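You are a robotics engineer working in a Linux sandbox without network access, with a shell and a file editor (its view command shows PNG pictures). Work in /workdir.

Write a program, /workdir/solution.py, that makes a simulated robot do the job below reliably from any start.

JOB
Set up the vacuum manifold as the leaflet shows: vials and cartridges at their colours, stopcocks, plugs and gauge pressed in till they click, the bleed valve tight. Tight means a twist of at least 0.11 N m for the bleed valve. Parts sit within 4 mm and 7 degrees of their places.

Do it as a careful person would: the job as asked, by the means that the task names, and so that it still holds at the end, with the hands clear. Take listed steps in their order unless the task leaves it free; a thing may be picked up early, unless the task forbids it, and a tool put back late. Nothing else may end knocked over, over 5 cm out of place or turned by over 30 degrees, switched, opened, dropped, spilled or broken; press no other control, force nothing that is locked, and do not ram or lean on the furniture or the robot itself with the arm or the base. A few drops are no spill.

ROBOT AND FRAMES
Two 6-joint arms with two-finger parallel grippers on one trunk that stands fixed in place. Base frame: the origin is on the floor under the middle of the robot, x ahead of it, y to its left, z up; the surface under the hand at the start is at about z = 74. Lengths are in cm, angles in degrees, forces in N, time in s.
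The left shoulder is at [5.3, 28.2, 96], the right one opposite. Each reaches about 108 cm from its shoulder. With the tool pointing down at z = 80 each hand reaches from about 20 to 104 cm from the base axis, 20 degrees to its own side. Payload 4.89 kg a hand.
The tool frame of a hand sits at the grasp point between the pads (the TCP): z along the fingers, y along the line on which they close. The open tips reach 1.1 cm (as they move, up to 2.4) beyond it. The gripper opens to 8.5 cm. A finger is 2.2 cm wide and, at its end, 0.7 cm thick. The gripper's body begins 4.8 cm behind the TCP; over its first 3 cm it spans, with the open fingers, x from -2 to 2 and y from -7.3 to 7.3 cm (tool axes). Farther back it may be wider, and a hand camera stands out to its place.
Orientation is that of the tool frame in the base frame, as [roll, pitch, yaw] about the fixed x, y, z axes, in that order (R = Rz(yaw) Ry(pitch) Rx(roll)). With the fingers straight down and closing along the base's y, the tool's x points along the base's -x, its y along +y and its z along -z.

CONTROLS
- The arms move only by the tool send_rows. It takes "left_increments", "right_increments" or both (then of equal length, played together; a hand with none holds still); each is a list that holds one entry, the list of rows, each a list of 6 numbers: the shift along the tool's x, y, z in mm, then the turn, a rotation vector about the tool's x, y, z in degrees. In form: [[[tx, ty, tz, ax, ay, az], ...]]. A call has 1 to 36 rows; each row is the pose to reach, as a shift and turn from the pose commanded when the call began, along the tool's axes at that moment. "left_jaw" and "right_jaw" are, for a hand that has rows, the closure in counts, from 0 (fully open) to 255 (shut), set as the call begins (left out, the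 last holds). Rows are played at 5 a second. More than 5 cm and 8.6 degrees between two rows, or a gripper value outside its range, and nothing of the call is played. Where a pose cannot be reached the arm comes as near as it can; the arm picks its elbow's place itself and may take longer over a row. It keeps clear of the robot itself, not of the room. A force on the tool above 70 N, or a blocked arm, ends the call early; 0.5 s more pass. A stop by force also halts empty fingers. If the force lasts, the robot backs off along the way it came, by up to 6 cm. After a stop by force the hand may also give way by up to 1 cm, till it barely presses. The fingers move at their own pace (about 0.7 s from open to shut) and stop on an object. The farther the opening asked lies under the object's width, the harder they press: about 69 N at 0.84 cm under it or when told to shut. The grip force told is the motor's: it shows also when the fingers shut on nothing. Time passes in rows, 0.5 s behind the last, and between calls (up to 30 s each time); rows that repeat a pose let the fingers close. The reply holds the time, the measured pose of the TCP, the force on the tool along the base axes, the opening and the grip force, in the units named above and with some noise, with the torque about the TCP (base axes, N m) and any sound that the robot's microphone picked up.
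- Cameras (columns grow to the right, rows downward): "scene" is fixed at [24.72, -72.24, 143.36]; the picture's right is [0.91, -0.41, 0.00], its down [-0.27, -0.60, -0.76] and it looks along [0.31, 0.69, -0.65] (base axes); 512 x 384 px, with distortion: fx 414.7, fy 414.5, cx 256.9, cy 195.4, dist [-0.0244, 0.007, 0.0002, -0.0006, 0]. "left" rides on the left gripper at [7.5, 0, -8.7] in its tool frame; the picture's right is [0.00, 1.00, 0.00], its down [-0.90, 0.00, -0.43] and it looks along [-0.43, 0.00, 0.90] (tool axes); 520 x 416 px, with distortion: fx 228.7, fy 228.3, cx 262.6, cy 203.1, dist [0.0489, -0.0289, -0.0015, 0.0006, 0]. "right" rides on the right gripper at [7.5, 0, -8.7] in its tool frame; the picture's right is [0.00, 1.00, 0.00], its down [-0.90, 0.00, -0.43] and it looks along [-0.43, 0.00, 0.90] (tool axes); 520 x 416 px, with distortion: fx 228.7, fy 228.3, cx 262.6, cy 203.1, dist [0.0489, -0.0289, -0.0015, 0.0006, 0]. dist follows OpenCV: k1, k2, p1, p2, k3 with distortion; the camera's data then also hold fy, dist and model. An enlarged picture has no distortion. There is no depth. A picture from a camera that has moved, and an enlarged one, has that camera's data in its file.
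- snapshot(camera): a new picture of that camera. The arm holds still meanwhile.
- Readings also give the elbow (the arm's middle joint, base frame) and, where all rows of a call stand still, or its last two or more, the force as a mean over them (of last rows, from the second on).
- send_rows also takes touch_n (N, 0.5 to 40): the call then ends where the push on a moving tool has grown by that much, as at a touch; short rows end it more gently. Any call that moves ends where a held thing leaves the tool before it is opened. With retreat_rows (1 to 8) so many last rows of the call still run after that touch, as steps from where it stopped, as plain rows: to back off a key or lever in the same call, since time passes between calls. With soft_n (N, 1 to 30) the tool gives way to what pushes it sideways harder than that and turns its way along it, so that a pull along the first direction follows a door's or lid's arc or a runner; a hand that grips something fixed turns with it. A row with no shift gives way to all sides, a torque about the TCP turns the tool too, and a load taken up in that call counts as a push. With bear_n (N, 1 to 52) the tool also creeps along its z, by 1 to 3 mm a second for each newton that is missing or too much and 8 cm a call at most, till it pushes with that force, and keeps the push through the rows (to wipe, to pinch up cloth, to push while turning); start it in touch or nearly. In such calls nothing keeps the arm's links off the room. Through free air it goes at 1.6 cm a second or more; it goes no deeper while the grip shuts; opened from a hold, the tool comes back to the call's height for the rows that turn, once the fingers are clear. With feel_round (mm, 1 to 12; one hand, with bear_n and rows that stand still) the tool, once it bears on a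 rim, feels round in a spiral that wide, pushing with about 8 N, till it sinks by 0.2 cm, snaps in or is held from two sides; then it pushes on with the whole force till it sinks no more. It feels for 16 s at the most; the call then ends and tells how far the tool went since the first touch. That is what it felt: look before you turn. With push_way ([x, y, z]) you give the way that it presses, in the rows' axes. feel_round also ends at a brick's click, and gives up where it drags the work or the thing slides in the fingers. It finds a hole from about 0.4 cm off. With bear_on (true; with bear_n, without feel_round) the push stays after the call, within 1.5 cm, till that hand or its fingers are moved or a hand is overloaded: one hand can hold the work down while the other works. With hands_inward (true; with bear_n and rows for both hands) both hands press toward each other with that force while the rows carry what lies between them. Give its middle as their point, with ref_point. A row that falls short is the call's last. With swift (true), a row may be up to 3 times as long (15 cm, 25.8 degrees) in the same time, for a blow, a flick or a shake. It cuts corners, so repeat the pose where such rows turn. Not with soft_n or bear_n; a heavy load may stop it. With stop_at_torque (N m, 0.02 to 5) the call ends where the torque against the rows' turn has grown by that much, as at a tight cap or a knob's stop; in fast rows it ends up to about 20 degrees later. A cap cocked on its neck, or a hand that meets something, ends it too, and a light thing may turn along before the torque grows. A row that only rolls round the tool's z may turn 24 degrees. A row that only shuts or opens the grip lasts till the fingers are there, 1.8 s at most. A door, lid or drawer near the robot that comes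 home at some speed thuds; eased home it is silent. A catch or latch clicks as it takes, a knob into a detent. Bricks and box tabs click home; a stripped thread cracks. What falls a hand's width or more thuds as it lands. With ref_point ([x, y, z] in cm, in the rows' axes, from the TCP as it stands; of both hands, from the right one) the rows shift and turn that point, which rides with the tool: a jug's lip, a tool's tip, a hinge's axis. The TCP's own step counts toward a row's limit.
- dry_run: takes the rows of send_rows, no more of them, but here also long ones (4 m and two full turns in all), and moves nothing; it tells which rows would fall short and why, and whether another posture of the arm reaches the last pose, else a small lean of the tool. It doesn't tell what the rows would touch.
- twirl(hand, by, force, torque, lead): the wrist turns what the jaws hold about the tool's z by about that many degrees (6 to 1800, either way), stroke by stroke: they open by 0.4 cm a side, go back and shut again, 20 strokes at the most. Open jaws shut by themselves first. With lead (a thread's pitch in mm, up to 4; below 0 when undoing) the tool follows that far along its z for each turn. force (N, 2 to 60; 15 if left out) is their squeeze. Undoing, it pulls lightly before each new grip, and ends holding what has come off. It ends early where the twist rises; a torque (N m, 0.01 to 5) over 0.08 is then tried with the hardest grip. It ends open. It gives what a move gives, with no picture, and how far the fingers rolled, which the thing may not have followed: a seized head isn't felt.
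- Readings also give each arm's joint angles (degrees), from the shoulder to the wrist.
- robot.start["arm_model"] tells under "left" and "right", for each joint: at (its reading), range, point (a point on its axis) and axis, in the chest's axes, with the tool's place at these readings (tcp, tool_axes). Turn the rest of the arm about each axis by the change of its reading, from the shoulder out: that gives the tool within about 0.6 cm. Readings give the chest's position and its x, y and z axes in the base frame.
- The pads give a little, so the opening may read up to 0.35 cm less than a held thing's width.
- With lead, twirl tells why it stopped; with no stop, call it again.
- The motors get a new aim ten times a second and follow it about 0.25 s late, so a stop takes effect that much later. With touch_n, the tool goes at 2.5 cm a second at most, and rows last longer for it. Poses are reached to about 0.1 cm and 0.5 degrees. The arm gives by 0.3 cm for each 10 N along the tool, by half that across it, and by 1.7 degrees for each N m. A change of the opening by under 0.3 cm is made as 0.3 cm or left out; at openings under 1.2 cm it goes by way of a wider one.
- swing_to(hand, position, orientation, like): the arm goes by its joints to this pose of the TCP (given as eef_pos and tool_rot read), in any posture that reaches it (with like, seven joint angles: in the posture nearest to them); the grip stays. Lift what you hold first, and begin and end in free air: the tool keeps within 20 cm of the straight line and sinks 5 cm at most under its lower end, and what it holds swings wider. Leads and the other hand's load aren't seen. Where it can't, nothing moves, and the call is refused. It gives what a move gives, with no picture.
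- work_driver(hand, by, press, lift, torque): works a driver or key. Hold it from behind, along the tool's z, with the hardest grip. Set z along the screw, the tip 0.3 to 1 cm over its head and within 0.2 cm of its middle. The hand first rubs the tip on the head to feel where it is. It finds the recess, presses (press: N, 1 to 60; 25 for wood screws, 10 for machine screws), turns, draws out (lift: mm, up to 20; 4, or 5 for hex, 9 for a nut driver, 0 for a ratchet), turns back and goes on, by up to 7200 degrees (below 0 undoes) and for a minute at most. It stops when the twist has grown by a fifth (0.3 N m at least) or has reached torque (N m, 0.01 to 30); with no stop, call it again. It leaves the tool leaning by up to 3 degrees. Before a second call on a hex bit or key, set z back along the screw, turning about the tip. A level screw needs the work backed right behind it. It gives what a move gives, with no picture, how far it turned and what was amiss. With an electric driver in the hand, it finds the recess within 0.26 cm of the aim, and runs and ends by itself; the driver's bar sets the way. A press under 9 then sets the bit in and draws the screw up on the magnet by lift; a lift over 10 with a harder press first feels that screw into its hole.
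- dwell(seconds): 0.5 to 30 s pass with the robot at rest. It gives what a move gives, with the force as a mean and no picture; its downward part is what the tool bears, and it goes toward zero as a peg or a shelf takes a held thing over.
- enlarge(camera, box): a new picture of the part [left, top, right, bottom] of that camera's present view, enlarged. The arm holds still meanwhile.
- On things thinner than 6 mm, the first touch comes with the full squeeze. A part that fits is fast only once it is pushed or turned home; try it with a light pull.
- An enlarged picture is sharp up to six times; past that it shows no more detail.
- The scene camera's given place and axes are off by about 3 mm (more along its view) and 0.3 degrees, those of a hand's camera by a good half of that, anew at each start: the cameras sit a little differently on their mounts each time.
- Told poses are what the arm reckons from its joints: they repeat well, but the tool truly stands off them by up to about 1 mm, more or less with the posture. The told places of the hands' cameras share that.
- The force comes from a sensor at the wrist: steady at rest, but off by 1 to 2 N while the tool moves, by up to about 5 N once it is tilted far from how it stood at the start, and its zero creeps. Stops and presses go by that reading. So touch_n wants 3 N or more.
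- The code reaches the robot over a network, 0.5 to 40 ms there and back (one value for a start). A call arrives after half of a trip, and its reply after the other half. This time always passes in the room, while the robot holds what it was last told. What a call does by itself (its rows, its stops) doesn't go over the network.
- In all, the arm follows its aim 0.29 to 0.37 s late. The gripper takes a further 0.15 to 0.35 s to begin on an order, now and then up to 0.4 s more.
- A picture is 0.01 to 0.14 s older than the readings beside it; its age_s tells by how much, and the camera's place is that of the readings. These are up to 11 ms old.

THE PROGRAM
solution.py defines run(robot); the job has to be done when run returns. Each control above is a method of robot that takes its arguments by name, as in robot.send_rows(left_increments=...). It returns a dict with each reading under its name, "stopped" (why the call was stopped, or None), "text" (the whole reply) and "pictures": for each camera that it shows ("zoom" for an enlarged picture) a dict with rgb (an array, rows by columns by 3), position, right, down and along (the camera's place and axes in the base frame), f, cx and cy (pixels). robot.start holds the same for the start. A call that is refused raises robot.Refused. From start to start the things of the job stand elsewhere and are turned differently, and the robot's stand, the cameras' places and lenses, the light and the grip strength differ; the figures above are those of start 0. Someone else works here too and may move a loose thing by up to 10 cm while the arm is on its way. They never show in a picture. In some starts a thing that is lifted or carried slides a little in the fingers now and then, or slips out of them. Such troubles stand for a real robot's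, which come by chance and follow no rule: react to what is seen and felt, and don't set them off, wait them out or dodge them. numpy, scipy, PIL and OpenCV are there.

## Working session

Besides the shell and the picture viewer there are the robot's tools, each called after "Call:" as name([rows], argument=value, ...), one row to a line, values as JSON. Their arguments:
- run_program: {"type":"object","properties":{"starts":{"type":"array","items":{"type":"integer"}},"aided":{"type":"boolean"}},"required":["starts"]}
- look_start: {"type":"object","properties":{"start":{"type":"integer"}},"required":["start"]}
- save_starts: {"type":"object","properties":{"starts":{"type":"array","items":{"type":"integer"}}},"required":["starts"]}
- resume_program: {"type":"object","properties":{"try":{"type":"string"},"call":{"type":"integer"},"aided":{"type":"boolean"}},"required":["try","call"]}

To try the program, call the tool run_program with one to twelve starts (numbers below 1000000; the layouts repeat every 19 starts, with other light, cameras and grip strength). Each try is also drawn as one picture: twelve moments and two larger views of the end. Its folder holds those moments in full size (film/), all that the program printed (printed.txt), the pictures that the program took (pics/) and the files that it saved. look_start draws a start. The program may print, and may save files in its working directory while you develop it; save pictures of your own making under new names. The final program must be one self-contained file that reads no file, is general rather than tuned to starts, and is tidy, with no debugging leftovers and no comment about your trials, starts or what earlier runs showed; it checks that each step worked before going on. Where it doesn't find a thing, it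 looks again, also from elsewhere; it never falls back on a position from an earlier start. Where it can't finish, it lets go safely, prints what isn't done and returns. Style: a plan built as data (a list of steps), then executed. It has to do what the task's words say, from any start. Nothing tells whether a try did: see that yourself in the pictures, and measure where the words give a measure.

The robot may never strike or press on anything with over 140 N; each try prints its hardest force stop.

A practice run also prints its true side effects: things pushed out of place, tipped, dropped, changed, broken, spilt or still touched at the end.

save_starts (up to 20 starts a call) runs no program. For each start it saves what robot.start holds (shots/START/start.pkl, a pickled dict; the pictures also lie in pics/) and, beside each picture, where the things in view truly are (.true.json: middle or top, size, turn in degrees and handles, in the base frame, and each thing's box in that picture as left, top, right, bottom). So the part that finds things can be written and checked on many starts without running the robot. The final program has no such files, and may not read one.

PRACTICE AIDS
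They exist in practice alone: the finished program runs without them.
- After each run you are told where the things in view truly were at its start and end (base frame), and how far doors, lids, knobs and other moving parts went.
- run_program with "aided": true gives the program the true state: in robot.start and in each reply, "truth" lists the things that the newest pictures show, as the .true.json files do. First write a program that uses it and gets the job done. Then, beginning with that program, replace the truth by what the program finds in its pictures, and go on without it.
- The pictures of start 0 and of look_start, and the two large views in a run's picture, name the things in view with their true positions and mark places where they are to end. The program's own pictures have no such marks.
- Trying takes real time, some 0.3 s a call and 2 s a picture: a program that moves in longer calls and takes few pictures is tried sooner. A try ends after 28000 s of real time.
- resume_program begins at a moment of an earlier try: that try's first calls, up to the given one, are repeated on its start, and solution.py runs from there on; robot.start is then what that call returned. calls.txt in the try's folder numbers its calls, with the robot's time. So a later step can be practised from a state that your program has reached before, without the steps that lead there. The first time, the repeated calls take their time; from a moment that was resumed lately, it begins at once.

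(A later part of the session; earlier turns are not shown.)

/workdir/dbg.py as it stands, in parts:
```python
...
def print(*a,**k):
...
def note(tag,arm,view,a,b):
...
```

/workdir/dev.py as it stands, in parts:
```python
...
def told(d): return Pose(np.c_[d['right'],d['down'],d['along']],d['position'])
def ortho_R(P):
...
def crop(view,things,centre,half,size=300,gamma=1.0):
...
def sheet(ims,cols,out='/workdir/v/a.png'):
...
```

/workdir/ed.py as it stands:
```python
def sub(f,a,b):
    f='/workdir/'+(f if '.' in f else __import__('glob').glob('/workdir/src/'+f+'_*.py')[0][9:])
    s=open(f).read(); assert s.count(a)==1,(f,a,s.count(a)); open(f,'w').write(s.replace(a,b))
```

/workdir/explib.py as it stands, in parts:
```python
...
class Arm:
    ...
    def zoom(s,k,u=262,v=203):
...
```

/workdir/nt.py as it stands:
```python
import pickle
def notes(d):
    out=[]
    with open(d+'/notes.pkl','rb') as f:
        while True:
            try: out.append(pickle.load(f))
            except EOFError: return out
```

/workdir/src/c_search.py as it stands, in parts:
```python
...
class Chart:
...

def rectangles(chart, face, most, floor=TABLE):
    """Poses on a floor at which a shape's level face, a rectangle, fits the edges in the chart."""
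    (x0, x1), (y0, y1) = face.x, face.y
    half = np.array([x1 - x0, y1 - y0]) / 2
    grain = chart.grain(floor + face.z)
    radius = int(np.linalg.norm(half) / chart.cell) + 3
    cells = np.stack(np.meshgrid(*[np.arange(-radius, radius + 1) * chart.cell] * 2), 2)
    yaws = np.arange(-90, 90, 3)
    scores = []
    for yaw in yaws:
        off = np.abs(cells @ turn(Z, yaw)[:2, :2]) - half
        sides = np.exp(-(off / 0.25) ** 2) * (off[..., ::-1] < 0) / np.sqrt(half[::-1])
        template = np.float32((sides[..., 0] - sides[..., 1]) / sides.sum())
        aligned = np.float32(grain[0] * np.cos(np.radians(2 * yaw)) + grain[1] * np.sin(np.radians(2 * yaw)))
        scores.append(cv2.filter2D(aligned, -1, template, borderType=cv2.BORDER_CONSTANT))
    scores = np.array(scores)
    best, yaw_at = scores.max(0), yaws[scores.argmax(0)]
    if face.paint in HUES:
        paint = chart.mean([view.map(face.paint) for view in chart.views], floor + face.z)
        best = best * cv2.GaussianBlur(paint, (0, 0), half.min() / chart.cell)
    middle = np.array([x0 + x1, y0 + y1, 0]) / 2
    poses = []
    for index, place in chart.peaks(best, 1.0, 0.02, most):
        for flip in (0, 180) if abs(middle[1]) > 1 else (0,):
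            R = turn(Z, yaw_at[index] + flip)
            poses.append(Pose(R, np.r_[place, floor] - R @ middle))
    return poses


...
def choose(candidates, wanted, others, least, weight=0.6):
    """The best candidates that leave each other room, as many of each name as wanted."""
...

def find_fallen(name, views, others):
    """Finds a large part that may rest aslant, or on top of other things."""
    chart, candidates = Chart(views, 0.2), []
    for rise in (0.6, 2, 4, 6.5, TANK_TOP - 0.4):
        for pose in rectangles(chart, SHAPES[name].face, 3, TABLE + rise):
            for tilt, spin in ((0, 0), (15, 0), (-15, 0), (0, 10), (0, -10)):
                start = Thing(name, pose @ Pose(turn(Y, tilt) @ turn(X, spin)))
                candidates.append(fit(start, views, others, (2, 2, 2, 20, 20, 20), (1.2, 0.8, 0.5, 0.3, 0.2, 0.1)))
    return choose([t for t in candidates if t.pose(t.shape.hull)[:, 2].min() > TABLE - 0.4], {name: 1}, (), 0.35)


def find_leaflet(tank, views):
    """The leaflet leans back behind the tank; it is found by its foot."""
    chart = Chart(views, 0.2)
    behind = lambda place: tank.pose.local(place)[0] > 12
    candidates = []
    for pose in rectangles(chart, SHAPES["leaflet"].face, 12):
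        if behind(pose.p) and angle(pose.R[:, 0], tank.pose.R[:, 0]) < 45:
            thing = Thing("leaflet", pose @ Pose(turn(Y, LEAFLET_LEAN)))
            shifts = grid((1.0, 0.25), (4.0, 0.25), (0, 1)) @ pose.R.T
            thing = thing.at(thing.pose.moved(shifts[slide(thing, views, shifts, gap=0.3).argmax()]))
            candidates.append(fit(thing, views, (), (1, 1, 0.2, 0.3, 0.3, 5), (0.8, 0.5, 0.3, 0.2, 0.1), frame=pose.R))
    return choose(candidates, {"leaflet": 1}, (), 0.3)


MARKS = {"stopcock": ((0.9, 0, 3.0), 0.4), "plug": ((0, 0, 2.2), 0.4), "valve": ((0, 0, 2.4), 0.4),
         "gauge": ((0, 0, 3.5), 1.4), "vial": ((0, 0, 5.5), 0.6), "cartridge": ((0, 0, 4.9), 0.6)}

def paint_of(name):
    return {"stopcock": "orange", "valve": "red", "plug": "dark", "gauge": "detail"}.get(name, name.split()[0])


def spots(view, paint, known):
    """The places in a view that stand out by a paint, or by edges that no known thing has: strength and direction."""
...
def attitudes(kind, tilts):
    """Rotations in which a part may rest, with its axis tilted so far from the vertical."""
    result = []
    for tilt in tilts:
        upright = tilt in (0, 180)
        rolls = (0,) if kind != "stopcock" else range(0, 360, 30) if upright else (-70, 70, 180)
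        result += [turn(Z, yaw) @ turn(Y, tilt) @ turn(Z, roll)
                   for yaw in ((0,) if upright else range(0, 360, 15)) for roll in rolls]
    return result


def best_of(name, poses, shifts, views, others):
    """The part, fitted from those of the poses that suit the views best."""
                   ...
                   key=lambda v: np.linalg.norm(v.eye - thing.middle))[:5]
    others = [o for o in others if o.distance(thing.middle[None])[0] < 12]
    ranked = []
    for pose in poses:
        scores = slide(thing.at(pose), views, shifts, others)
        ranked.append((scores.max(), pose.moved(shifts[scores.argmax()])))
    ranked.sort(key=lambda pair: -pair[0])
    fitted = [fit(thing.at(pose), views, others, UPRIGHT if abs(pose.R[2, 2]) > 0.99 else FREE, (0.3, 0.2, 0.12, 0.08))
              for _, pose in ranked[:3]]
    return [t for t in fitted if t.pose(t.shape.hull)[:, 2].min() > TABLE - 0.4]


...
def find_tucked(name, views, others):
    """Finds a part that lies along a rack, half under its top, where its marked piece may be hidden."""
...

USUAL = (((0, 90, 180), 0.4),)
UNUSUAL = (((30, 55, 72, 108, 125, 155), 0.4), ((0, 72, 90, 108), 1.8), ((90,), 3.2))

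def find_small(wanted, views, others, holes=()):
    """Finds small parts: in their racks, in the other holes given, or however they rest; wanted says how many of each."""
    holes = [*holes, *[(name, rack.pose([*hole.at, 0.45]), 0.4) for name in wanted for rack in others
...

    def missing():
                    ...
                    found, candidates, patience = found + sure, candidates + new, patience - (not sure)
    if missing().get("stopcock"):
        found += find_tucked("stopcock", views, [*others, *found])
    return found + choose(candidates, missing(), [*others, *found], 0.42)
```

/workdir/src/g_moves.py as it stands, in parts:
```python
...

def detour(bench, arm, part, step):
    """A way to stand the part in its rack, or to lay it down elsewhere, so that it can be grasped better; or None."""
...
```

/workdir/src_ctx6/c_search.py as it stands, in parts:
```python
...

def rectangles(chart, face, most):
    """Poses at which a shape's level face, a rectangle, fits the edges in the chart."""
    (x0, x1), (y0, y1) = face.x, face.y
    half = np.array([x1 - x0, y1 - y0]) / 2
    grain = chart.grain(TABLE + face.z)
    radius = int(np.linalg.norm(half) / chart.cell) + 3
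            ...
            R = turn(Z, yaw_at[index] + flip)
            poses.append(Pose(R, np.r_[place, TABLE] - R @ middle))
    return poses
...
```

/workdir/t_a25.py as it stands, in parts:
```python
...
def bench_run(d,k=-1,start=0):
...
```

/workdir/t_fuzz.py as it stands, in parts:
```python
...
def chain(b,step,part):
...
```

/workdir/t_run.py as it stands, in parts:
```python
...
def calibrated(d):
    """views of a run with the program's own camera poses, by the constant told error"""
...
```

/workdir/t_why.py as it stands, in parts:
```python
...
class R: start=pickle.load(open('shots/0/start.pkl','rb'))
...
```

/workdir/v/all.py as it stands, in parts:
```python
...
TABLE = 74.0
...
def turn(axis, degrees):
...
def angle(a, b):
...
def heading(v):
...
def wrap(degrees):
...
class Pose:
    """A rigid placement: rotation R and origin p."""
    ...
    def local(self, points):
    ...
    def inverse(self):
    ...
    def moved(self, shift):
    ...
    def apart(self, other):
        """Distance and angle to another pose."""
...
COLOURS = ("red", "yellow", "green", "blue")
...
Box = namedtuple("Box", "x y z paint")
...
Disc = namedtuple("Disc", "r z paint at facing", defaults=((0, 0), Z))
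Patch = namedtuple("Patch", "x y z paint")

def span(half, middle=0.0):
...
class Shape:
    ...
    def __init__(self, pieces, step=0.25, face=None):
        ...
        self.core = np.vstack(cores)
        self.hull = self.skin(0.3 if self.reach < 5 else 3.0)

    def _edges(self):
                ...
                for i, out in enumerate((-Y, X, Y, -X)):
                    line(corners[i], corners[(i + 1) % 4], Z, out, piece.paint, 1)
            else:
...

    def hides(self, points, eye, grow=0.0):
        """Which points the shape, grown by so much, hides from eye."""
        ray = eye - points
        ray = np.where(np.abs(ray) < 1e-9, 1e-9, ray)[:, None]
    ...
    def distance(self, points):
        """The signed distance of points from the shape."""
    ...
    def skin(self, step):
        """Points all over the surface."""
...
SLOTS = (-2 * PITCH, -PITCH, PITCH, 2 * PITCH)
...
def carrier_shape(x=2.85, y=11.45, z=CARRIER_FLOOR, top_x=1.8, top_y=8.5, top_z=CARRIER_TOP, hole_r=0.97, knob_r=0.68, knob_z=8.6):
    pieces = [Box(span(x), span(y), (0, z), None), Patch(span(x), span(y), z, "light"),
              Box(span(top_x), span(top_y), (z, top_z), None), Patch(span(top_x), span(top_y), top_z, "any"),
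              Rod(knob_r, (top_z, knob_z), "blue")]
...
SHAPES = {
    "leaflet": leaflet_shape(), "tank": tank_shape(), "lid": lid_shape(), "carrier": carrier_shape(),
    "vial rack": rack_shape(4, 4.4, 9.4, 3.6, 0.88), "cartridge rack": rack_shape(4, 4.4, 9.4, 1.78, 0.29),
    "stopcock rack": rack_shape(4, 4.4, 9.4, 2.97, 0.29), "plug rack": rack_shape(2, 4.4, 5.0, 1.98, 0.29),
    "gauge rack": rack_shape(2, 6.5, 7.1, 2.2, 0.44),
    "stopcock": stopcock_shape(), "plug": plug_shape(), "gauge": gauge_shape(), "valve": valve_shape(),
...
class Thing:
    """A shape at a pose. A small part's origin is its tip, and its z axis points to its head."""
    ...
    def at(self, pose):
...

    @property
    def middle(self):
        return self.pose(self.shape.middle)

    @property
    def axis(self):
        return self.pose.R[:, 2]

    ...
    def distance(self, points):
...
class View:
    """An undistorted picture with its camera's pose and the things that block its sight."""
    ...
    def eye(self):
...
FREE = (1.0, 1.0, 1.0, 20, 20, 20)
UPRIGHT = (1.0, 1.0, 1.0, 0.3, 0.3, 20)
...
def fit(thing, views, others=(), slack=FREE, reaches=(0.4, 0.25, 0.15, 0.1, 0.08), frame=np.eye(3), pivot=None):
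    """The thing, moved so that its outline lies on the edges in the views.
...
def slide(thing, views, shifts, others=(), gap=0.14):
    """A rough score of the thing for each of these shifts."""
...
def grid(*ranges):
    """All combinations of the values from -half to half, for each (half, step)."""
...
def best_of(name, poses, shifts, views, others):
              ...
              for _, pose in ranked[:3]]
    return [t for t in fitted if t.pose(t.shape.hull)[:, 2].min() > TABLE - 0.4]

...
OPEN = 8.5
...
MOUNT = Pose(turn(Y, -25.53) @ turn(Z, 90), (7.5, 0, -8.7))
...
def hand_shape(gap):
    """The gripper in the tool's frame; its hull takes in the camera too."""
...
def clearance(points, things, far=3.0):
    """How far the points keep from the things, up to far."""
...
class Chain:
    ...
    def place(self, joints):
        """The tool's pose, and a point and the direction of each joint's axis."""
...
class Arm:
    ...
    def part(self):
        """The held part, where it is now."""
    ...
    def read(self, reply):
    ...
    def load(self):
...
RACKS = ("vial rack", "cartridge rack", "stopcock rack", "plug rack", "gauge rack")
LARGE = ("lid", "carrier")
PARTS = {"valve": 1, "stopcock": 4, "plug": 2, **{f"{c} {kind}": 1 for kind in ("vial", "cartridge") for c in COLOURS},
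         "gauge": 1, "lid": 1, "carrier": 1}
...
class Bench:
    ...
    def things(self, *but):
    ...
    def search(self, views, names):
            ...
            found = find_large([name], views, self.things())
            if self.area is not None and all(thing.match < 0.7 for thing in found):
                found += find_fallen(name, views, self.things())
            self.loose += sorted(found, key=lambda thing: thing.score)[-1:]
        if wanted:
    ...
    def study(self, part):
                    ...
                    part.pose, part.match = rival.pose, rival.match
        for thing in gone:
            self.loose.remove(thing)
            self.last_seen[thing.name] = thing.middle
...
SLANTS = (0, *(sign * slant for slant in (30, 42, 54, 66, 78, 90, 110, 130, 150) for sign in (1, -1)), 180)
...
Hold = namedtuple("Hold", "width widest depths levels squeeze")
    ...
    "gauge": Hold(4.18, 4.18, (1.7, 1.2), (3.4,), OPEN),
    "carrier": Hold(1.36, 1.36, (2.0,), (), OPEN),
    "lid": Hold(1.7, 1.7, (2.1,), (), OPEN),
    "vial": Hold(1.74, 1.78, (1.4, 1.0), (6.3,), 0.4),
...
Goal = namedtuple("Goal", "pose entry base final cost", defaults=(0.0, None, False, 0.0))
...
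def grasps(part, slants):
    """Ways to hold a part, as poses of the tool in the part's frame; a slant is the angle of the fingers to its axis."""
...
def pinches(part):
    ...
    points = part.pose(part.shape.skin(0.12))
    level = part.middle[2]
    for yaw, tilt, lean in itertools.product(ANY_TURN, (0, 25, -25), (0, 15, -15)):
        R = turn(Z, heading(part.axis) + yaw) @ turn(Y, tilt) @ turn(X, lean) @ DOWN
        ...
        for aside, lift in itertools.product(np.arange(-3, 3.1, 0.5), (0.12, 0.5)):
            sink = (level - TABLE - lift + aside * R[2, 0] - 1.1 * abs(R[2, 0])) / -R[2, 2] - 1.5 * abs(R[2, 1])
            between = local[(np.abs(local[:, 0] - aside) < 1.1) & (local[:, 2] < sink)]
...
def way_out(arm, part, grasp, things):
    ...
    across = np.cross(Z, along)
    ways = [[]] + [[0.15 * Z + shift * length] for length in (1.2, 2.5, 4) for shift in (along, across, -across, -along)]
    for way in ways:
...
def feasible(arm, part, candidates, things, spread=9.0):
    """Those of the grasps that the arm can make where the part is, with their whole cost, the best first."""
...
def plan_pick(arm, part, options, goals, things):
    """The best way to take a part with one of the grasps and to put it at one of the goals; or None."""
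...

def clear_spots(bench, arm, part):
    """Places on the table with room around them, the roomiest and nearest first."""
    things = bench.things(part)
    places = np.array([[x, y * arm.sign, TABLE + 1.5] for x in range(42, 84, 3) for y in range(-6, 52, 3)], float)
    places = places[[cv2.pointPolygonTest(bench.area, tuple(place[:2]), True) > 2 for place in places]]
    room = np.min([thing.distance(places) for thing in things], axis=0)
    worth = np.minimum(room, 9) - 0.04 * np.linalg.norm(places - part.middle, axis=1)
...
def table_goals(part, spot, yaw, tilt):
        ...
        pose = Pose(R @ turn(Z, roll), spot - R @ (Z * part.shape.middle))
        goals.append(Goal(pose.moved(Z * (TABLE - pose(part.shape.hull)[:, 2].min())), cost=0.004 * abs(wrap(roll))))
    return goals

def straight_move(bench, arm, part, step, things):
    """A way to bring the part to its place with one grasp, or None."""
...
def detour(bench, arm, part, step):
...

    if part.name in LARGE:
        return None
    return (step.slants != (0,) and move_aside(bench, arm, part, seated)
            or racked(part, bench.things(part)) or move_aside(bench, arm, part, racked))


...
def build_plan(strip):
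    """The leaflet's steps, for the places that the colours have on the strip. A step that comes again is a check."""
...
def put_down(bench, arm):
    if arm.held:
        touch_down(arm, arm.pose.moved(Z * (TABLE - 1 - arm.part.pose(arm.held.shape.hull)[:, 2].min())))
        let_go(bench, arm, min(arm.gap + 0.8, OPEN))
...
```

View /workdir/v/a.png

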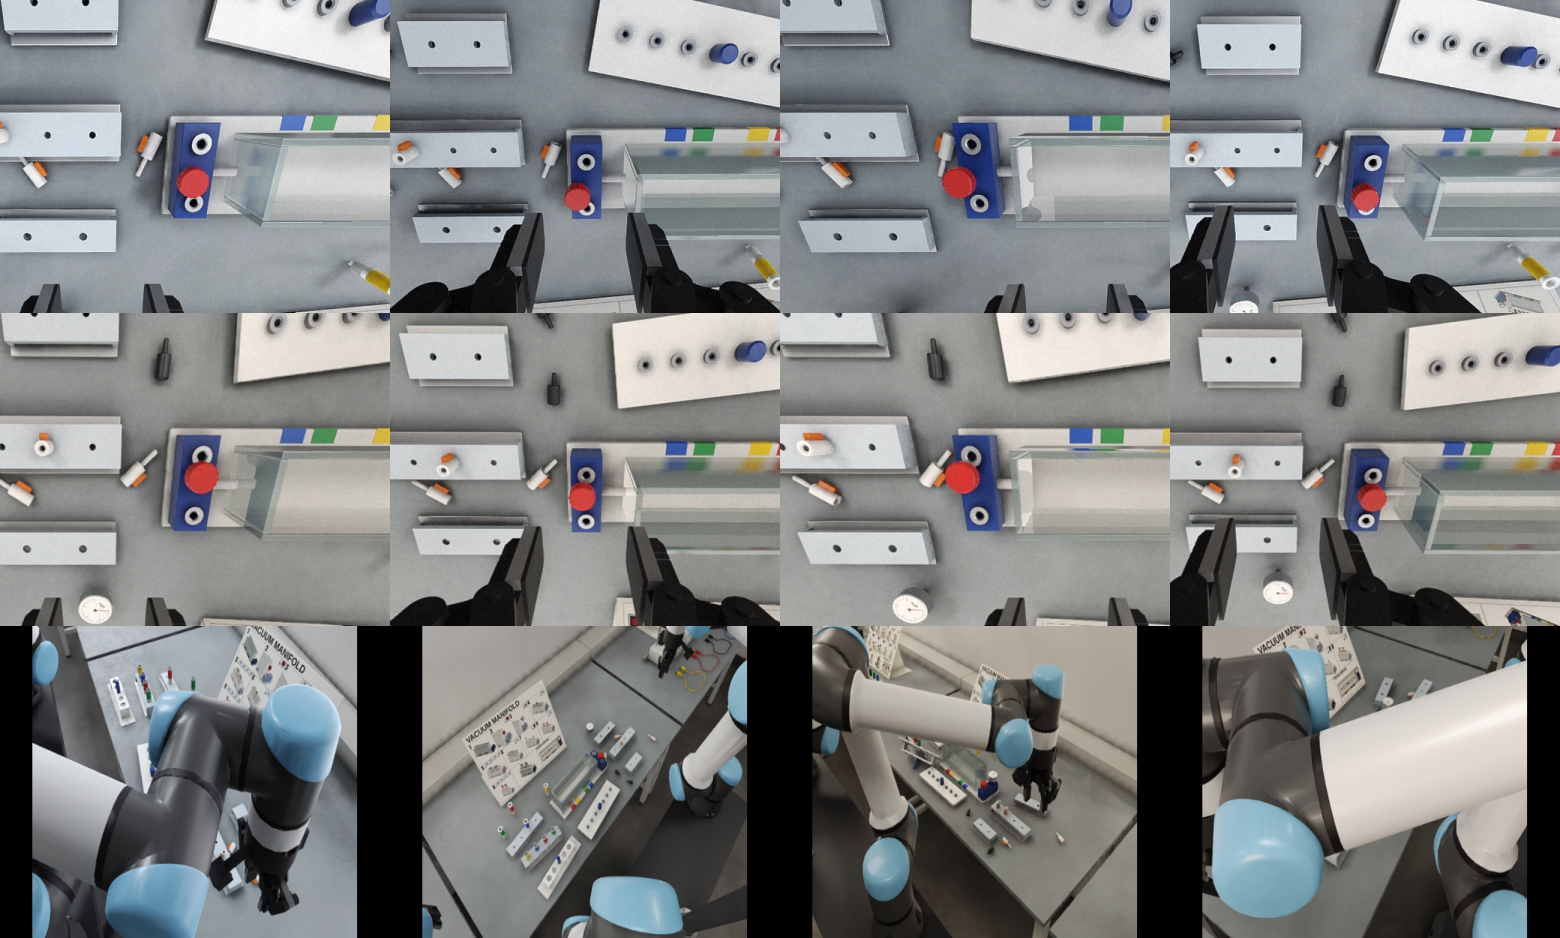

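```bash
cd /workdir; grep -A12 "DROP carrier" runs/019_start16/log.txt | cut -c1-170; grep -A14 "DROP valve" runs/019_start11/log.txt | cut -c1-190;  grep -B8 "RECOVER 2" runs/019_start11/log.txt | cut -c1-250; python3 - <<'E'
import glob,cv2,numpy as np
from t_run import *
C=calibrated('runs/019_start11'); k=max(v[2] for v in C.values()); print(k)
F=sorted(glob.glob(f'runs/019_start11/pics/*zoom.png')); ims=[cv2.resize(cv2.imread(F[k+i]),None,fx=.75,fy=.75,interpolation=cv2.INTER_AREA) for i in (1,2,3,4)]
F=sorted(glob.glob(f'runs/019_start16/pics/*zoom.png')); ims+=[cv2.resize(cv2.imread(F[i]),None,fx=.75,fy=.75,interpolation=cv2.INTER_AREA) for i in (-3,-2,-1,-4)]
sheet(ims,4)
E
```

```text
  DROP carrier [43.23 25.05 91.29]
  the carrier slipped out of the fingers
!! RECOVER 3
  > left carrier [40.17 22.51 79.19] tilt 4 -> SEAT c0.1 slant 0 handtilt 4>0 ex1
 [19] last carrier m0.80 tip shift [ 0.06  0.01 -0.03] turn [ 0.1  0.5 -0. ] err [0.05 0.02 0.12] tilt 5/4
    grip tcp [40.13 22.91 83.92] L [-0.9  0.1  1.8] gap 1.40/48
 [20] hold carrier m0.72 tip shift [-0.   -0.01 -0.01] turn [ 0.  -0.1 -0.1] err [ 0.03 -0.04  0.13] tilt 1/1
   t769 l [55.33 -2.56 84.1 ] F [-0.4 -0.7  0.5] gap 1.40/48N | stopped in row 3 (left hand): TOUCH
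    touch 0.01 tip [55.35 -2.57 75.09] L [ 0.4 -0.8  1.3] gap 1.40/48
    press 2 tip [55.42 -2.58 75.09] L [-1.1  0.6  7.8] gap 1.40/48
    relax tip [55.39 -2.51 75.09] L [ 0.9 -0.1  1.5] gap 1.40/48
 [21] confirm carrier m0.75 tip shift [-0.02 -0.04 -0.01] turn [-0.1 -0.5 -0. ] err [0.06 0.04 0.09] tilt 0/0
     off [ 0.02 -0.04  0.01] tilt 0.3 yaw 0.0
  DROP valve [ 64.84 -21.79  82.41]
  the valve slipped out of the fingers
!! RECOVER 1
  > right valve [ 68.72 -30.79  75.87] tilt 167 -> REST [ 78.   -16.55  76.11] c1.6 slant 150 handtilt 18>44 ex1
 [2] last valve m0.77 tip shift [-0.04 -0.01 -0.02] turn [-0.3 -0.   0.4] 
    grip tcp [ 69.28 -30.72  77.59] L [-0.2 -0.2  0.2] gap 2.55/61
 [3] hold valve m0.70 tip shift [ 0.01  0.02 -0.  ] turn [-0.  -0.2 -0. ] 
   t197 r [ 77.89 -16.77  77.04] F [ 0.4 -4.4 -0.7] gap 2.55/61N | stopped in row 15 (right hand): TOUCH
    touch 0.05 tip [ 78.05 -16.52  76.16] L [-0.2 -0.5  1.4] gap 2.55/61
    press 2 tip [ 78.03 -16.54  76.17] L [0.4 1.1 6.6] gap 2.55/61
    relax tip [ 78.   -16.53  76.17] L [-0.6 -0.4  1.1] gap 2.55/61
  > right valve [ 77.87 -16.75  75.03] tilt 58 -> SEAT c0.3 slant 30 handtilt 28>30 ex1
 [4] last valve m0.78 tip shift [0.03 0.03 0.01] turn [0. 0. 0.] 
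    grip tcp [ 77.39 -18.25  77.09] L [-0.9  6.4  2. ] gap 2.55/61
   t251 r [ 72.66 -18.58  87.32] F [-0.4  2.1 -0.6] gap 0.00/46N | heard: thud / stopped in row 10 (right hand): the held thing left the tool; the commanded pose is now the measured one
    touch 0.05 tip [ 78.05 -16.52  76.16] L [-0.2 -0.5  1.4] gap 2.55/61
    press 2 tip [ 78.03 -16.54  76.17] L [0.4 1.1 6.6] gap 2.55/61
    relax tip [ 78.   -16.53  76.17] L [-0.6 -0.4  1.1] gap 2.55/61
  > right valve [ 77.87 -16.75  75.03] tilt 58 -> SEAT c0.3 slant 30 handtilt 28>30 ex1
 [4] last valve m0.78 tip shift [0.03 0.03 0.01] turn [0. 0. 0.] 
    grip tcp [ 77.39 -18.25  77.09] L [-0.9  6.4  2. ] gap 2.55/61
   t251 r [ 72.66 -18.58  87.32] F [-0.4  2.1 -0.6] gap 0.00/46N | heard: thud / stopped in row 10 (right hand): the held thing left the tool; the commanded pose is now the measured one
  the valve slipped out of the fingers
!! RECOVER 2
109
```

View /workdir/v/a.png

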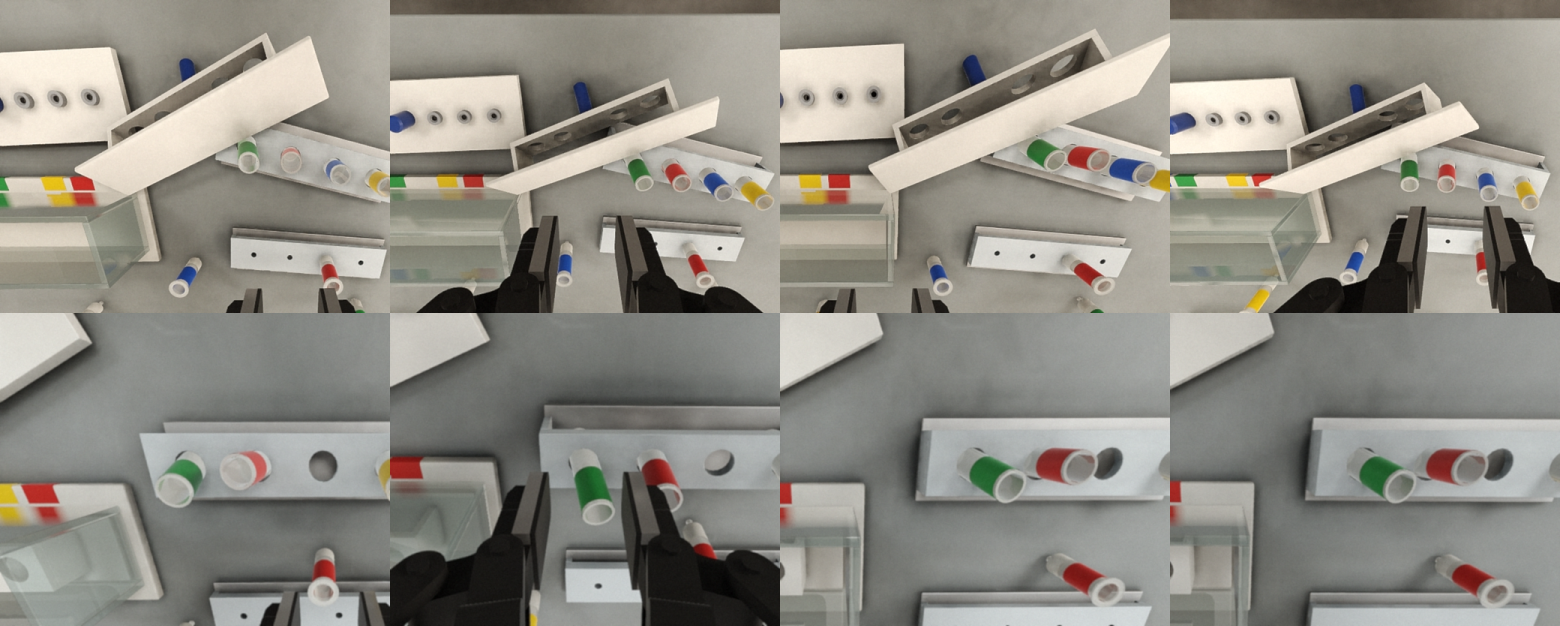

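```bash
cd /workdir; python3 - <<'E'
from ed import sub
import re
s=open('src/c_search.py').read()
a=s.index('def find_fallen'); b=s.index('def find_leaflet'); s=s[:a]+s[b:]
s=s.replace('''def rectangles(chart, face, most, floor=TABLE):
    """Poses on a floor at which a shape's level face, a rectangle, fits the edges in the chart."""''','''def rectangles(chart, face, most):
    """Poses at which a shape's level face, a rectangle, fits the edges in the chart."""''').replace('floor + face.z','TABLE + face.z').replace('np.r_[place, floor]','np.r_[place, TABLE]')
open('src/c_search.py','w').write(s)
sub('c','''"cartridge": ((0, 0, 4.9), 0.6)}''','''"cartridge": ((0, 0, 4.9), 0.6),
         "lid": ((0, 0, 3.2), 0.4), "carrier": ((0, 0, 6.6), 0.8)}
LARGE = ("lid", "carrier")''')
sub('e','''LARGE = ("lid", "carrier")
''','')
sub('c','''"gauge": "detail"}.get''','''"gauge": "detail", "lid": "blue", "carrier": "blue"}.get''')
sub('c','''    result = []
    for tilt in tilts:
        upright''','''    if kind in LARGE:
        return [turn(Z, yaw) @ turn(X, dip) @ turn(Y, tilt) for yaw in range(0, 360, 6) for dip in (-10, 0, 10) for tilt in tilts]
    result = []
    for tilt in tilts:
        upright''')
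sub('c','''    others = [o for o in others if o.distance(thing.middle[None])[0] < 12]
    ranked = []
    for pose in poses:
        scores = slide(thing.at(pose), views, shifts, others)
        ranked.append((scores.max(), pose.moved(shifts[scores.argmax()])))
    ranked.sort(key=lambda pair: -pair[0])
    fitted = [fit(thing.at(pose), views, others, UPRIGHT if abs(pose.R[2, 2]) > 0.99 else FREE, (0.3, 0.2, 0.12, 0.08))
              for _, pose in ranked[:3]]
''','''    others = [o for o in others if o.distance(thing.middle[None])[0] < 8 + thing.shape.reach]
    gap, most, reaches = (0.4, 12, (1.0, 0.7, 0.5)) if name in LARGE else (0.14, 3, ())
    ranked = []
    for pose in poses:
        scores = slide(thing.at(pose), views, shifts, others, gap)
        ranked.append((scores.max(), pose.moved(shifts[scores.argmax()])))
    ranked.sort(key=lambda pair: -pair[0])
    fitted = [fit(thing.at(pose), views, others, UPRIGHT if abs(pose.R[2, 2]) > 0.99 and name not in LARGE else FREE,
                  (*reaches, 0.3, 0.2, 0.12, 0.08)) for _, pose in ranked[:most]]
''')
sub('c','''USUAL = (((0, 90, 180), 0.4),)''','''def crossings(views, paint, wide, others):
    """Points off the known things in which several views show a paint, the best borne out first."""
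    rays = [[(strength, ray) for strength, ray in spots(view, paint, ())] for view in views]
    heights, found = np.arange(TABLE + 0.3, TABLE + 22, 0.15), []
    for view, own in zip(views, rays):
        for _, ray in own:
            line = view.eye + np.outer((heights - view.eye[2]) / ray[2], ray)
            votes = sum(np.max([min(strength, 0.5) * np.exp(-(np.linalg.norm(np.cross(line - other.eye, way), axis=1) / wide) ** 2)
                                for strength, way in theirs], axis=0) for other, theirs in zip(views, rays) if theirs)
            found.append((votes.max(), line[votes.argmax()]))
    points = []
    for votes, point in sorted(found, key=lambda pair: -pair[0]):
        if (votes > 0.6 and all(np.linalg.norm(point - other) > 2 for other in points)
                and all(thing.distance(point[None])[0] > 0.15 for thing in others)):
            points.append(point)
    return points


def find_fallen(name, views, others):
    """Finds a part that has come to rest in any attitude, on the table or on top of something."""
    kind, candidates = name.split()[-1], []
    mark, wide = MARKS[kind]
    tilts = range(0, 140, 15) if name in LARGE else (0, 15, 30, 55, 72, 90, 108, 125, 155, 180)
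    for point in crossings(views, paint_of(name), wide, others)[:4]:
        poses = [Pose(R, point - R @ mark) for R in attitudes(kind, tilts)]
        poses = [pose for pose in poses if pose(SHAPES[name].hull)[:, 2].min() > TABLE - 1.5]
        if poses:
            candidates += best_of(name, poses, grid((wide, wide / 3), (wide, wide / 3), (0.4, 0.4)), views, others)
        if choose(candidates, {name: 1}, others, 0.62, 2.0):
            break
    return candidates


USUAL = (((0, 90, 180), 0.4),)''')
sub('c','''def find_small(wanted, views, others, holes=()):
    """Finds small parts: in their racks, in the other holes given, or however they rest; wanted says how many of each."""''','''def find_small(wanted, views, others, holes=()):
    """Finds small parts: in their racks, in the other holes given, or however they rest; wanted says how many of each."""''')
sub('c','''    if missing().get("stopcock"):
        found += find_tucked("stopcock", views, [*others, *found])
''','''    if missing().get("stopcock"):
        found += find_tucked("stopcock", views, [*others, *found])
    for name in [name for name, count in missing().items() if count]:
        candidates += find_fallen(name, views, [*others, *found])
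''')
sub('e','''            if self.area is not None and all(thing.match < 0.7 for thing in found):
                found += find_fallen(name, views, self.things())
''','''            if all(thing.match < 0.7 for thing in found):
                found += choose(find_fallen(name, views, self.things()), {name: 1}, (), 0.35)
''')
sub('a','''    pieces = [Box(span(x), span(y), (0, z), None), Patch(span(x), span(y), z, "light"),
              Box(span(top_x)''','''    pieces = [Box(span(x), span(y), (0, z), None), Patch(span(x), span(y), z, "light"), Patch(span(x), span(y), 0, "light", -Z),
              Box(span(top_x)''')
sub('a','''Patch = namedtuple("Patch", "x y z paint")''','''Patch = namedtuple("Patch", "x y z paint facing", defaults=(Z,))''')
sub('a','''line(corners[i], corners[(i + 1) % 4], Z, out, piece.paint, 1)''','''line(corners[i], corners[(i + 1) % 4], piece.facing, out, piece.paint, 1)''')
E
cat > t_fall.py <<'E'
from t_run import *
import re
def after(d,n,k0,k1):
    """views k0..k1 after note n, with the calibrated mount of that note's side"""
    C=calibrated(d); note,view,k=C[n]; F=sorted(glob.glob(d+'/pics/*zoom.png'))
    fix=ortho_R(told(load(F[k]))).inverse()@view.camera
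    V=[]
    for f in F[k+k0:k+k1]:
        cam=ortho_R(told(load(f)))@fix; tool=cam@MOUNT.inverse()
        V.append(View(load(f),cam,note['bal'],[Thing('hand',tool,hand_shape(3.0))]))
    return V,[Thing(a,Pose(r,p)) for a,r,p in note['things']]
if __name__=='__main__':
  ims=[]
  for d,name in (('runs/019_start10','valve'),('runs/019_start15','valve'),('runs/019_start11','carrier'),('runs/019_start16','carrier'),('runs/019_start10','gauge')):
    n=[x['n'] for x in notes(d) if x['tag']=='last' and (x['a'][0]==name or name=='gauge')][0]
    V,T=after(d,n,1,6); T=[t for t in T if t.name!=name]; t0=time.time()
    P=crossings(V,paint_of(name),MARKS[name][1],T); print(d,name,np.array(P).round(1).tolist()[:6])
    c=sorted(find_fallen(name,V,T),key=lambda t:-t.score)
    print('  %.0fs'%(time.time()-t0),[(t.middle.round(1).tolist(),round(angle(t.axis,Z)),round(t.match,2),round(t.score)) for t in c[:3]],flush=True)
    if c: ims.append(crop(V[0],[c[0]],c[0].middle,c[0].shape.reach+1))
  sheet(ims,5)
E
OMP_NUM_THREADS=1 python3 t_fall.py
```

```text
runs/019_start10 valve [[55.7, -20.3, 80.9]]
  2s [([55.7, -20.2, 80.0], 0, np.float64(0.95), 31), ([55.7, -20.2, 80.0], 0, np.float64(0.95), 31), ([55.7, -20.2, 80.0], 1, np.float64(0.94), 31)]
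runs/019_start15 valve [[54.0, -24.7, 80.9]]
  2s [([54.1, -24.7, 79.9], 0, np.float64(0.95), 32), ([54.0, -24.7, 79.9], 3, np.float64(0.95), 31), ([54.0, -24.7, 79.9], 3, np.float64(0.93), 31)]
runs/019_start11 carrier [[50.4, 17.3, 75.5]]
  7s []
runs/019_start16 carrier [[40.1, 22.7, 82.9]]
  26s [([40.2, 22.5, 79.2], 4, np.float64(0.78), 306), ([40.2, 22.5, 79.2], 4, np.float64(0.78), 306), ([40.2, 22.5, 79.2], 4, np.float64(0.78), 306)]
runs/019_start10 gauge [[51.7, -19.7, 79.3], [43.5, -18.4, 76.0], [51.1, -7.3, 75.2], [50.2, -26.5, 76.9], [61.2, -26.8, 76.0], [56.3, -34.9, 74.8]]
  8s [([51.8, -20.3, 80.3], 155, np.float64(0.31), 1), ([51.8, -26.8, 76.9], 107, np.float64(0.3), 0), ([52.2, -20.1, 80.0], 153, np.float64(0.3), -1)]
```

View /workdir/v/a.png

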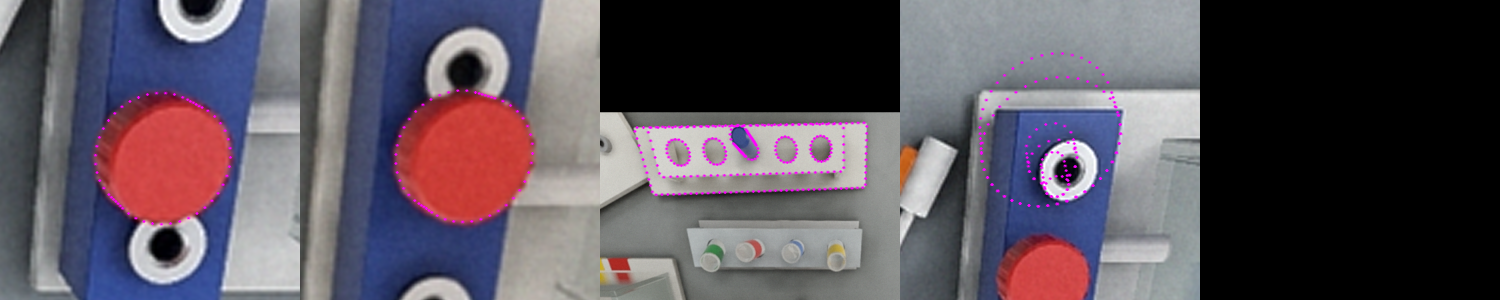

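```bash
cd /workdir; cat > t_x.py <<'E'
from t_fall import *
d='runs/019_start11'; n=[x['n'] for x in notes(d) if x['tag']=='last' and x['a'][0]=='carrier'][0]
V,T=after(d,n,1,6); T=[t for t in T if t.name!='carrier']
S=SHAPES['carrier']; R=turn(Z,204)@turn(Y,127); t=Thing('carrier',Pose(R,np.array([52.6,17.9,77.2])-R@S.middle))
f=fit(t,V,T,FREE,(1,.7,.5,.3,.2,.1)); print(f.middle,angle(f.axis,Z),f.match,f.score,f.pose(S.hull)[:,2].min(),f.pose.R[:,1], f.pose(Z*6.6))
sh=grid((.8,.8/3),(.8,.8/3),(.4,.4))
print(slide(f,V,sh,T,.4).max())
P=[Pose(R,np.array([50.4,17.3,75.5])-R@[0,0,6.6]) for R in attitudes('carrier',range(0,140,15))]
P=[p for p in P if p(S.hull)[:,2].min()>TABLE-1.5]; print(len(P))
r=sorted([(slide(t.at(p),V,sh,T,.4).max(),p.apart(f.pose)) for p in P],reverse=True); print(np.round([[a,*b] for a,b in r[:8]],1).tolist())
sheet([crop(v,[f],f.middle,14,390) for v in V[:4]],4)
E
OMP_NUM_THREADS=1 python3 t_x.py
```

```text
[52.65 17.93 76.79] 135.13249837199615 0.8209160166563764 160.6114402874119 73.26877612340456 [ 0.4  -0.91 -0.13] [51.09 17.48 75.16]
195.50670487096465
480
[[187.2, 0.7, 2.7], [149.4, 0.8, 9.2], [141.1, 1.0, 7.4], [131.1, 1.3, 18.3], [93.8, 4.5, 46.1], [87.1, 1.0, 6.1], [83.5, 4.6, 46.2], [82.6, 1.7, 17.4]]
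```

View /workdir/v/a.png

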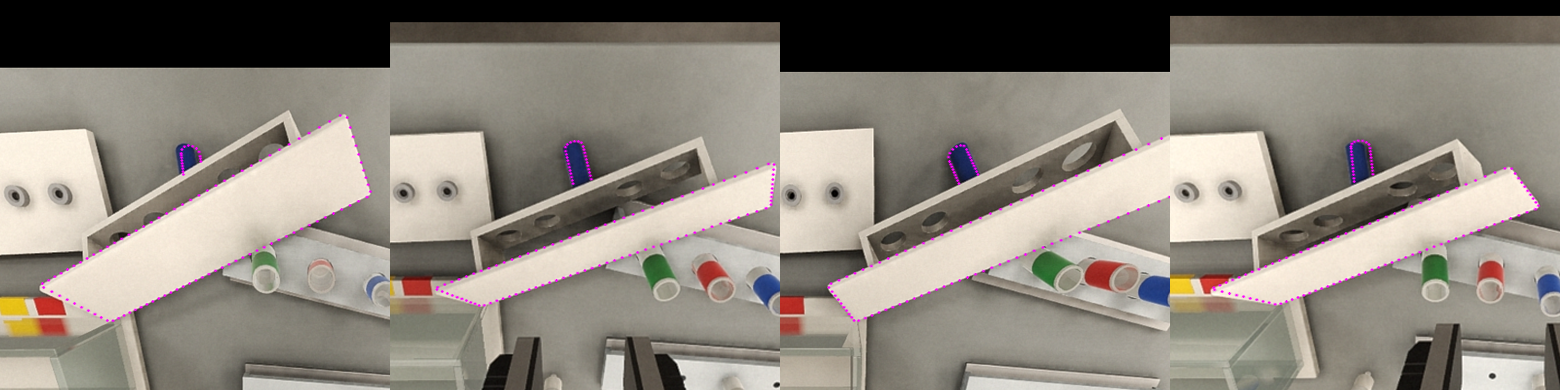

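```bash
cd /workdir; python3 - <<'E'
from ed import sub
sub('a','self.hull = self.skin(0.3 if self.reach < 5 else 3.0)','self.hull = self.skin(0.3 if self.reach < 5 else 1.2)')
sub('a','''    def hides(self, points, eye, grow=0.0):
        return self.shape.hides(self.pose.local(points), self.pose.local(eye), grow)
''','''    @property
    def bottom(self):
        return self.pose(self.shape.hull)[:, 2].min()

    def hides(self, points, eye, grow=0.0):
        return self.shape.hides(self.pose.local(points), self.pose.local(eye), grow)
''')
sub('c','''    return [t for t in fitted if t.pose(t.shape.hull)[:, 2].min() > TABLE - 0.4]''','''    return [t for t in fitted if t.bottom > TABLE - max(0.4, 0.08 * t.shape.reach)]''')
sub('i','''TABLE - 1 - arm.part.pose(arm.held.shape.hull)[:, 2].min())''','''TABLE - 1 - arm.part.bottom)''')
sub('g','''goals.append(Goal(pose.moved(Z * (TABLE - pose(part.shape.hull)[:, 2].min())), cost''','''goals.append(Goal(pose.moved(Z * (TABLE - part.at(pose).bottom)), cost''')
sub('e','''        for thing in gone:
            self.loose.remove(thing)''','''        part.pose = part.pose.moved(Z * max(TABLE - part.bottom, 0))
        for thing in gone:
            self.loose.remove(thing)''')
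sub('f','''"carrier": Hold(1.36, 1.36, (2.0,), (), OPEN),
    "lid": Hold(1.7, 1.7, (2.1,), (), OPEN),''','''"carrier": Hold(1.36, 1.36, (2.0,), (7.0, 6.2), OPEN),
    "lid": Hold(1.7, 1.7, (2.1,), (3.0,), OPEN),''')
sub('f','''    ways = [[]] + [[0.15''','''    ways = [[]] + [[part.axis * 3.5]] * int(0.7 < part.axis[2] < 0.999) + [[0.15''')
sub('f','''    level = part.middle[2]
''','''    level = part.middle[2] - part.bottom
''')
sub('f','sink = (level - TABLE - lift','sink = (level - lift')
sub('g','''def straight_move(''','''def upright_goals(bench, arm, part):
    """Places where a large part can stand on the table."""
    things = bench.things(part)
    poses = [Pose(turn(Z, yaw), place - Z * 1.5) for place in places_on(bench, arm, 6) for yaw in range(0, 360, 30)]
    return [Goal(pose, cost=0.01 * np.linalg.norm(pose.p - part.middle)) for pose in poses if clearance(pose(part.shape.hull), things, 1.5) > 1.2]


def straight_move(''')
sub('g','''def clear_spots(bench, arm, part):
    """Places on the table with room around them, the roomiest and nearest first."""
    things = bench.things(part)
    places = np.array([[x, y * arm.sign, TABLE + 1.5] for x in range(42, 84, 3) for y in range(-6, 52, 3)], float)
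    places = places[[cv2.pointPolygonTest(bench.area, tuple(place[:2]), True) > 2 for place in places]]
''','''def places_on(bench, arm, step):
    """A grid of places on the arm's side of the table, within the area where things stood."""
    places = np.array([[x, y * arm.sign, TABLE] for x in range(42, 84, step) for y in range(-6, 52, step)], float)
    return places[[cv2.pointPolygonTest(bench.area, tuple(place[:2]), True) > 2 for place in places]]


def clear_spots(bench, arm, part):
    """Places on the table with room around them, the roomiest and nearest first."""
    things, places = bench.things(part), places_on(bench, arm, 3) + Z * 1.5
''')
sub('g','Pose(turn(Z, yaw), place - Z * 1.5) for place in places_on(bench, arm, 6)','Pose(turn(Z, yaw), place) for place in places_on(bench, arm, 4)')
sub('g','''    if part.name in LARGE:
        return None
''','''    if part.name in LARGE:
        things = bench.things(part)
        options = feasible(arm, part, grasps(part, SLANTS), things) if part.axis[2] < 0.9 else []
        return plan_pick(arm, part, options, upright_goals(bench, arm, part), things)
''')
E
cat > t_x.py <<'E'
from t_fall import *
from t_a25 import bench_run,R
from t_fuzz import chain
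plan=build_plan(dict(zip(COLOURS[::-1],SLOTS)))
def bench_at(d,n):
    k=[x['n'] for x in notes(d)].index(n); b=bench_run(d,k); return b
for d,name,st in (('runs/019_start11','carrier',2),('runs/019_start10','valve',0),('runs/019_start15','valve',0)):
    n=[x['n'] for x in notes(d) if x['tag']=='last' and x['a'][0]==name][0]
    V,T=after(d,n,1,6); b=bench_at(d,n); part=[t for t in b.loose if t.name==name][0]
    c=choose(find_fallen(name,V,b.things(part)),{name:1},(),.35)[0]; part.pose=c.pose.moved(Z*max(TABLE-c.bottom,0)); print(part.middle,angle(part.axis,Z))
    if name=='carrier':
        arm=b.arms['left']; G=list(grasps(part,SLANTS)); print(len(G),sorted({round(angle(g.pose.R[:,2],-Z)) for g in G}),[(round(angle(g.pose.R[:,2],-Z)),round(g.cost,1)) for g in feasible(arm,part,G,b.things(part))])
    print(chain(b,plan[st],part),flush=True)
E
OMP_NUM_THREADS=1 python3 t_x.py
```

```text
[52.65 17.93 77.52] 135.14128406178105
196 [78, 90, 110, 130] [(130, np.float64(0.3)), (130, np.float64(0.3)), (110, np.float64(0.4)), (130, np.float64(0.4)), (130, np.float64(0.4)), (110, np.float64(0.5)), (110, np.float64(0.5)), (130, np.float64(0.5)), (110, np.float64(0.5)), (90, np.float64(0.5)), (130, np.float64(0.5)), (110, np.float64(0.6)), (130, np.float64(0.6)), (90, np.float64(0.6)), (130, np.float64(0.6)), (110, np.float64(0.6)), (90, np.float64(0.6)), (110, np.float64(0.6)), (110, np.float64(0.7)), (130, np.float64(0.7)), (130, np.float64(0.7)), (110, np.float64(0.7)), (130, np.float64(0.7)), (130, np.float64(0.7)), (130, np.float64(0.7)), (90, np.float64(0.7)), (110, np.float64(0.7)), (130, np.float64(0.7)), (110, np.float64(0.7)), (90, np.float64(0.8)), (110, np.float64(0.8)), (110, np.float64(0.8)), (110, np.float64(0.8)), (110, np.float64(0.8)), (110, np.float64(0.8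)), (130, np.float64(0.8)), (130, np.float64(0.8)), (90, np.float64(0.8)), (110, np.float64(0.8)), (130, np.float64(0.8)), (130, np.float64(0.8)), (90, np.float64(0.9)), (110, np.float64(0.9)), (110, np.float64(0.9)), (110, np.float64(0.9)), (90, np.float64(0.9)), (110, np.float64(0.9)), (90, np.float64(0.9)), (110, np.float64(0.9)), (90, np.float64(0.9)), (130, np.float64(0.9)), (110, np.float64(0.9)), (110, np.float64(0.9)), (130, np.float64(0.9)), (110, np.float64(0.9)), (130, np.float64(1.0)), (130, np.float64(1.0)), (90, np.float64(1.0)), (130, np.float64(1.0)), (130, np.float64(1.0)), (90, np.float64(1.0)), (90, np.float64(1.0)), (110, np.float64(1.0)), (110, np.float64(1.0)), (110, np.float64(1.0)), (110, np.float64(1.0)), (130, np.float64(1.1)), (110, np.float64(1.1)), (110, np.float64(1.1)), (90, np.float64(1.1)), (110, np.float64(1.1)), (130, np.float64(1.1)), (110, np.float64(1.1)), (110, np.float64(1.1)), (130, np.float64(1.1)), (90, np.float64(1.1)), (90, np.float64(1.1)), (110, np.float64(1.1)), (130, np.float64(1.1)), (90, np.float64(1.2)), (110, np.float64(1.2)), (110, np.float64(1.2)), (110, np.float64(1.2)), (110, np.float64(1.2)), (130, np.float64(1.2)), (110, np.float64(1.2)), (90, np.float64(1.2)), (130, np.float64(1.2)), (110, np.float64(1.2)), (90, np.float64(1.3)), (90, np.float64(1.3)), (110, np.float64(1.3)), (90, np.float64(1.3)), (110, np.float64(1.3)), (110, np.float64(1.3)), (130, np.float64(1.4)), (90, np.float64(1.4)), (130, np.float64(1.4)), (110, np.float64(1.4)), (110, np.float64(1.4)), (110, np.float64(1.5)), (110, np.float64(1.5)), (90, np.float64(1.5)), (90, np.float64(1.6))]
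['!!! 6s']
[ 55.66 -20.22  79.96] 0.0033139519653428238
['r valve(0) c0.1 sl0 0>0 ex1 1s']
[ 54.08 -24.66  79.87] 0.0005522932310470783
['r valve(0) c0.1 sl0 0>0 ex1 1s']
```

```bash
cd /workdir; python3 - <<'E'
from ed import sub
s=open('src/g_moves.py').read()
a=s.index('def upright_goals'); b=s.index('def straight_move')
s=s[:a]+'''def roomy_goals(bench, arm, part, tilts):
    """Places where there is room on the table for a large part that is tilted so far about its length."""
    things, goals = bench.things(part), []
    for place, yaw, tilt in itertools.product(places_on(bench, arm, 4), range(0, 360, 30), tilts):
        R = turn(Z, yaw) @ turn(Y, tilt)
        pose = Pose(R, place - R @ part.shape.middle)
        pose = pose.moved(Z * (TABLE - part.at(pose).bottom))
        if clearance(pose(part.shape.hull), things, 1.5) > 1.2:
            goals.append(Goal(pose, cost=0.01 * np.linalg.norm(place - part.middle)))
    return goals


'''+s[b:]
a=s.index('def detour(')
s=s[:a]+'''def move_upright(bench, arm, part):
    """A way to stand a large part that has tipped over on its foot, or else to lay it where that can be done; or None."""
    things, standing_goals = bench.things(part), roomy_goals(bench, arm, part, (0,))

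    def move(thing, goals):
        return plan_pick(arm, thing, feasible(arm, thing, grasps(thing, SLANTS), things), goals, things)

    if pick := move(part, standing_goals):
        return pick
    goals = roomy_goals(bench, arm, part, (105, -105))
    for yaw in (135, 180, 90, -135, -90, 45):
        pick = move(part, [goal for goal in goals if abs(wrap(heading(goal.pose.R[:, 2]) - yaw * arm.sign)) < 23])
        if pick and move(part.at(pick.goal.pose), standing_goals):
            return pick
    return None


'''+s[a:]
open('src/g_moves.py','w').write(s)
sub('g','''        things = bench.things(part)
        options = feasible(arm, part, grasps(part, SLANTS), things) if part.axis[2] < 0.9 else []
        return plan_pick(arm, part, options, upright_goals(bench, arm, part), things)
''','''        return part.axis[2] < 0.9 and move_upright(bench, arm, part)
''')
E
sed -i "/if name=='carrier':/,+1d" t_x.py; OMP_NUM_THREADS=1 python3 t_x.py
```

```text
[52.65 17.93 77.52] 135.14128406178105
['l carrier(135) REST(105) c1.1 sl130 12>25 ex1 6s', 'l carrier(105) REST(0) c3.4 sl54 51>54 ex1 1s', 'l carrier(0) c0.1 sl0 0>0 ex1 0s']
[ 55.66 -20.22  79.96] 0.0033139519653428238
['r valve(0) c0.1 sl0 0>0 ex1 1s']
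[ 54.08 -24.66  79.87] 0.0005522932310470783
['r valve(0) c0.1 sl0 0>0 ex1 1s']
```

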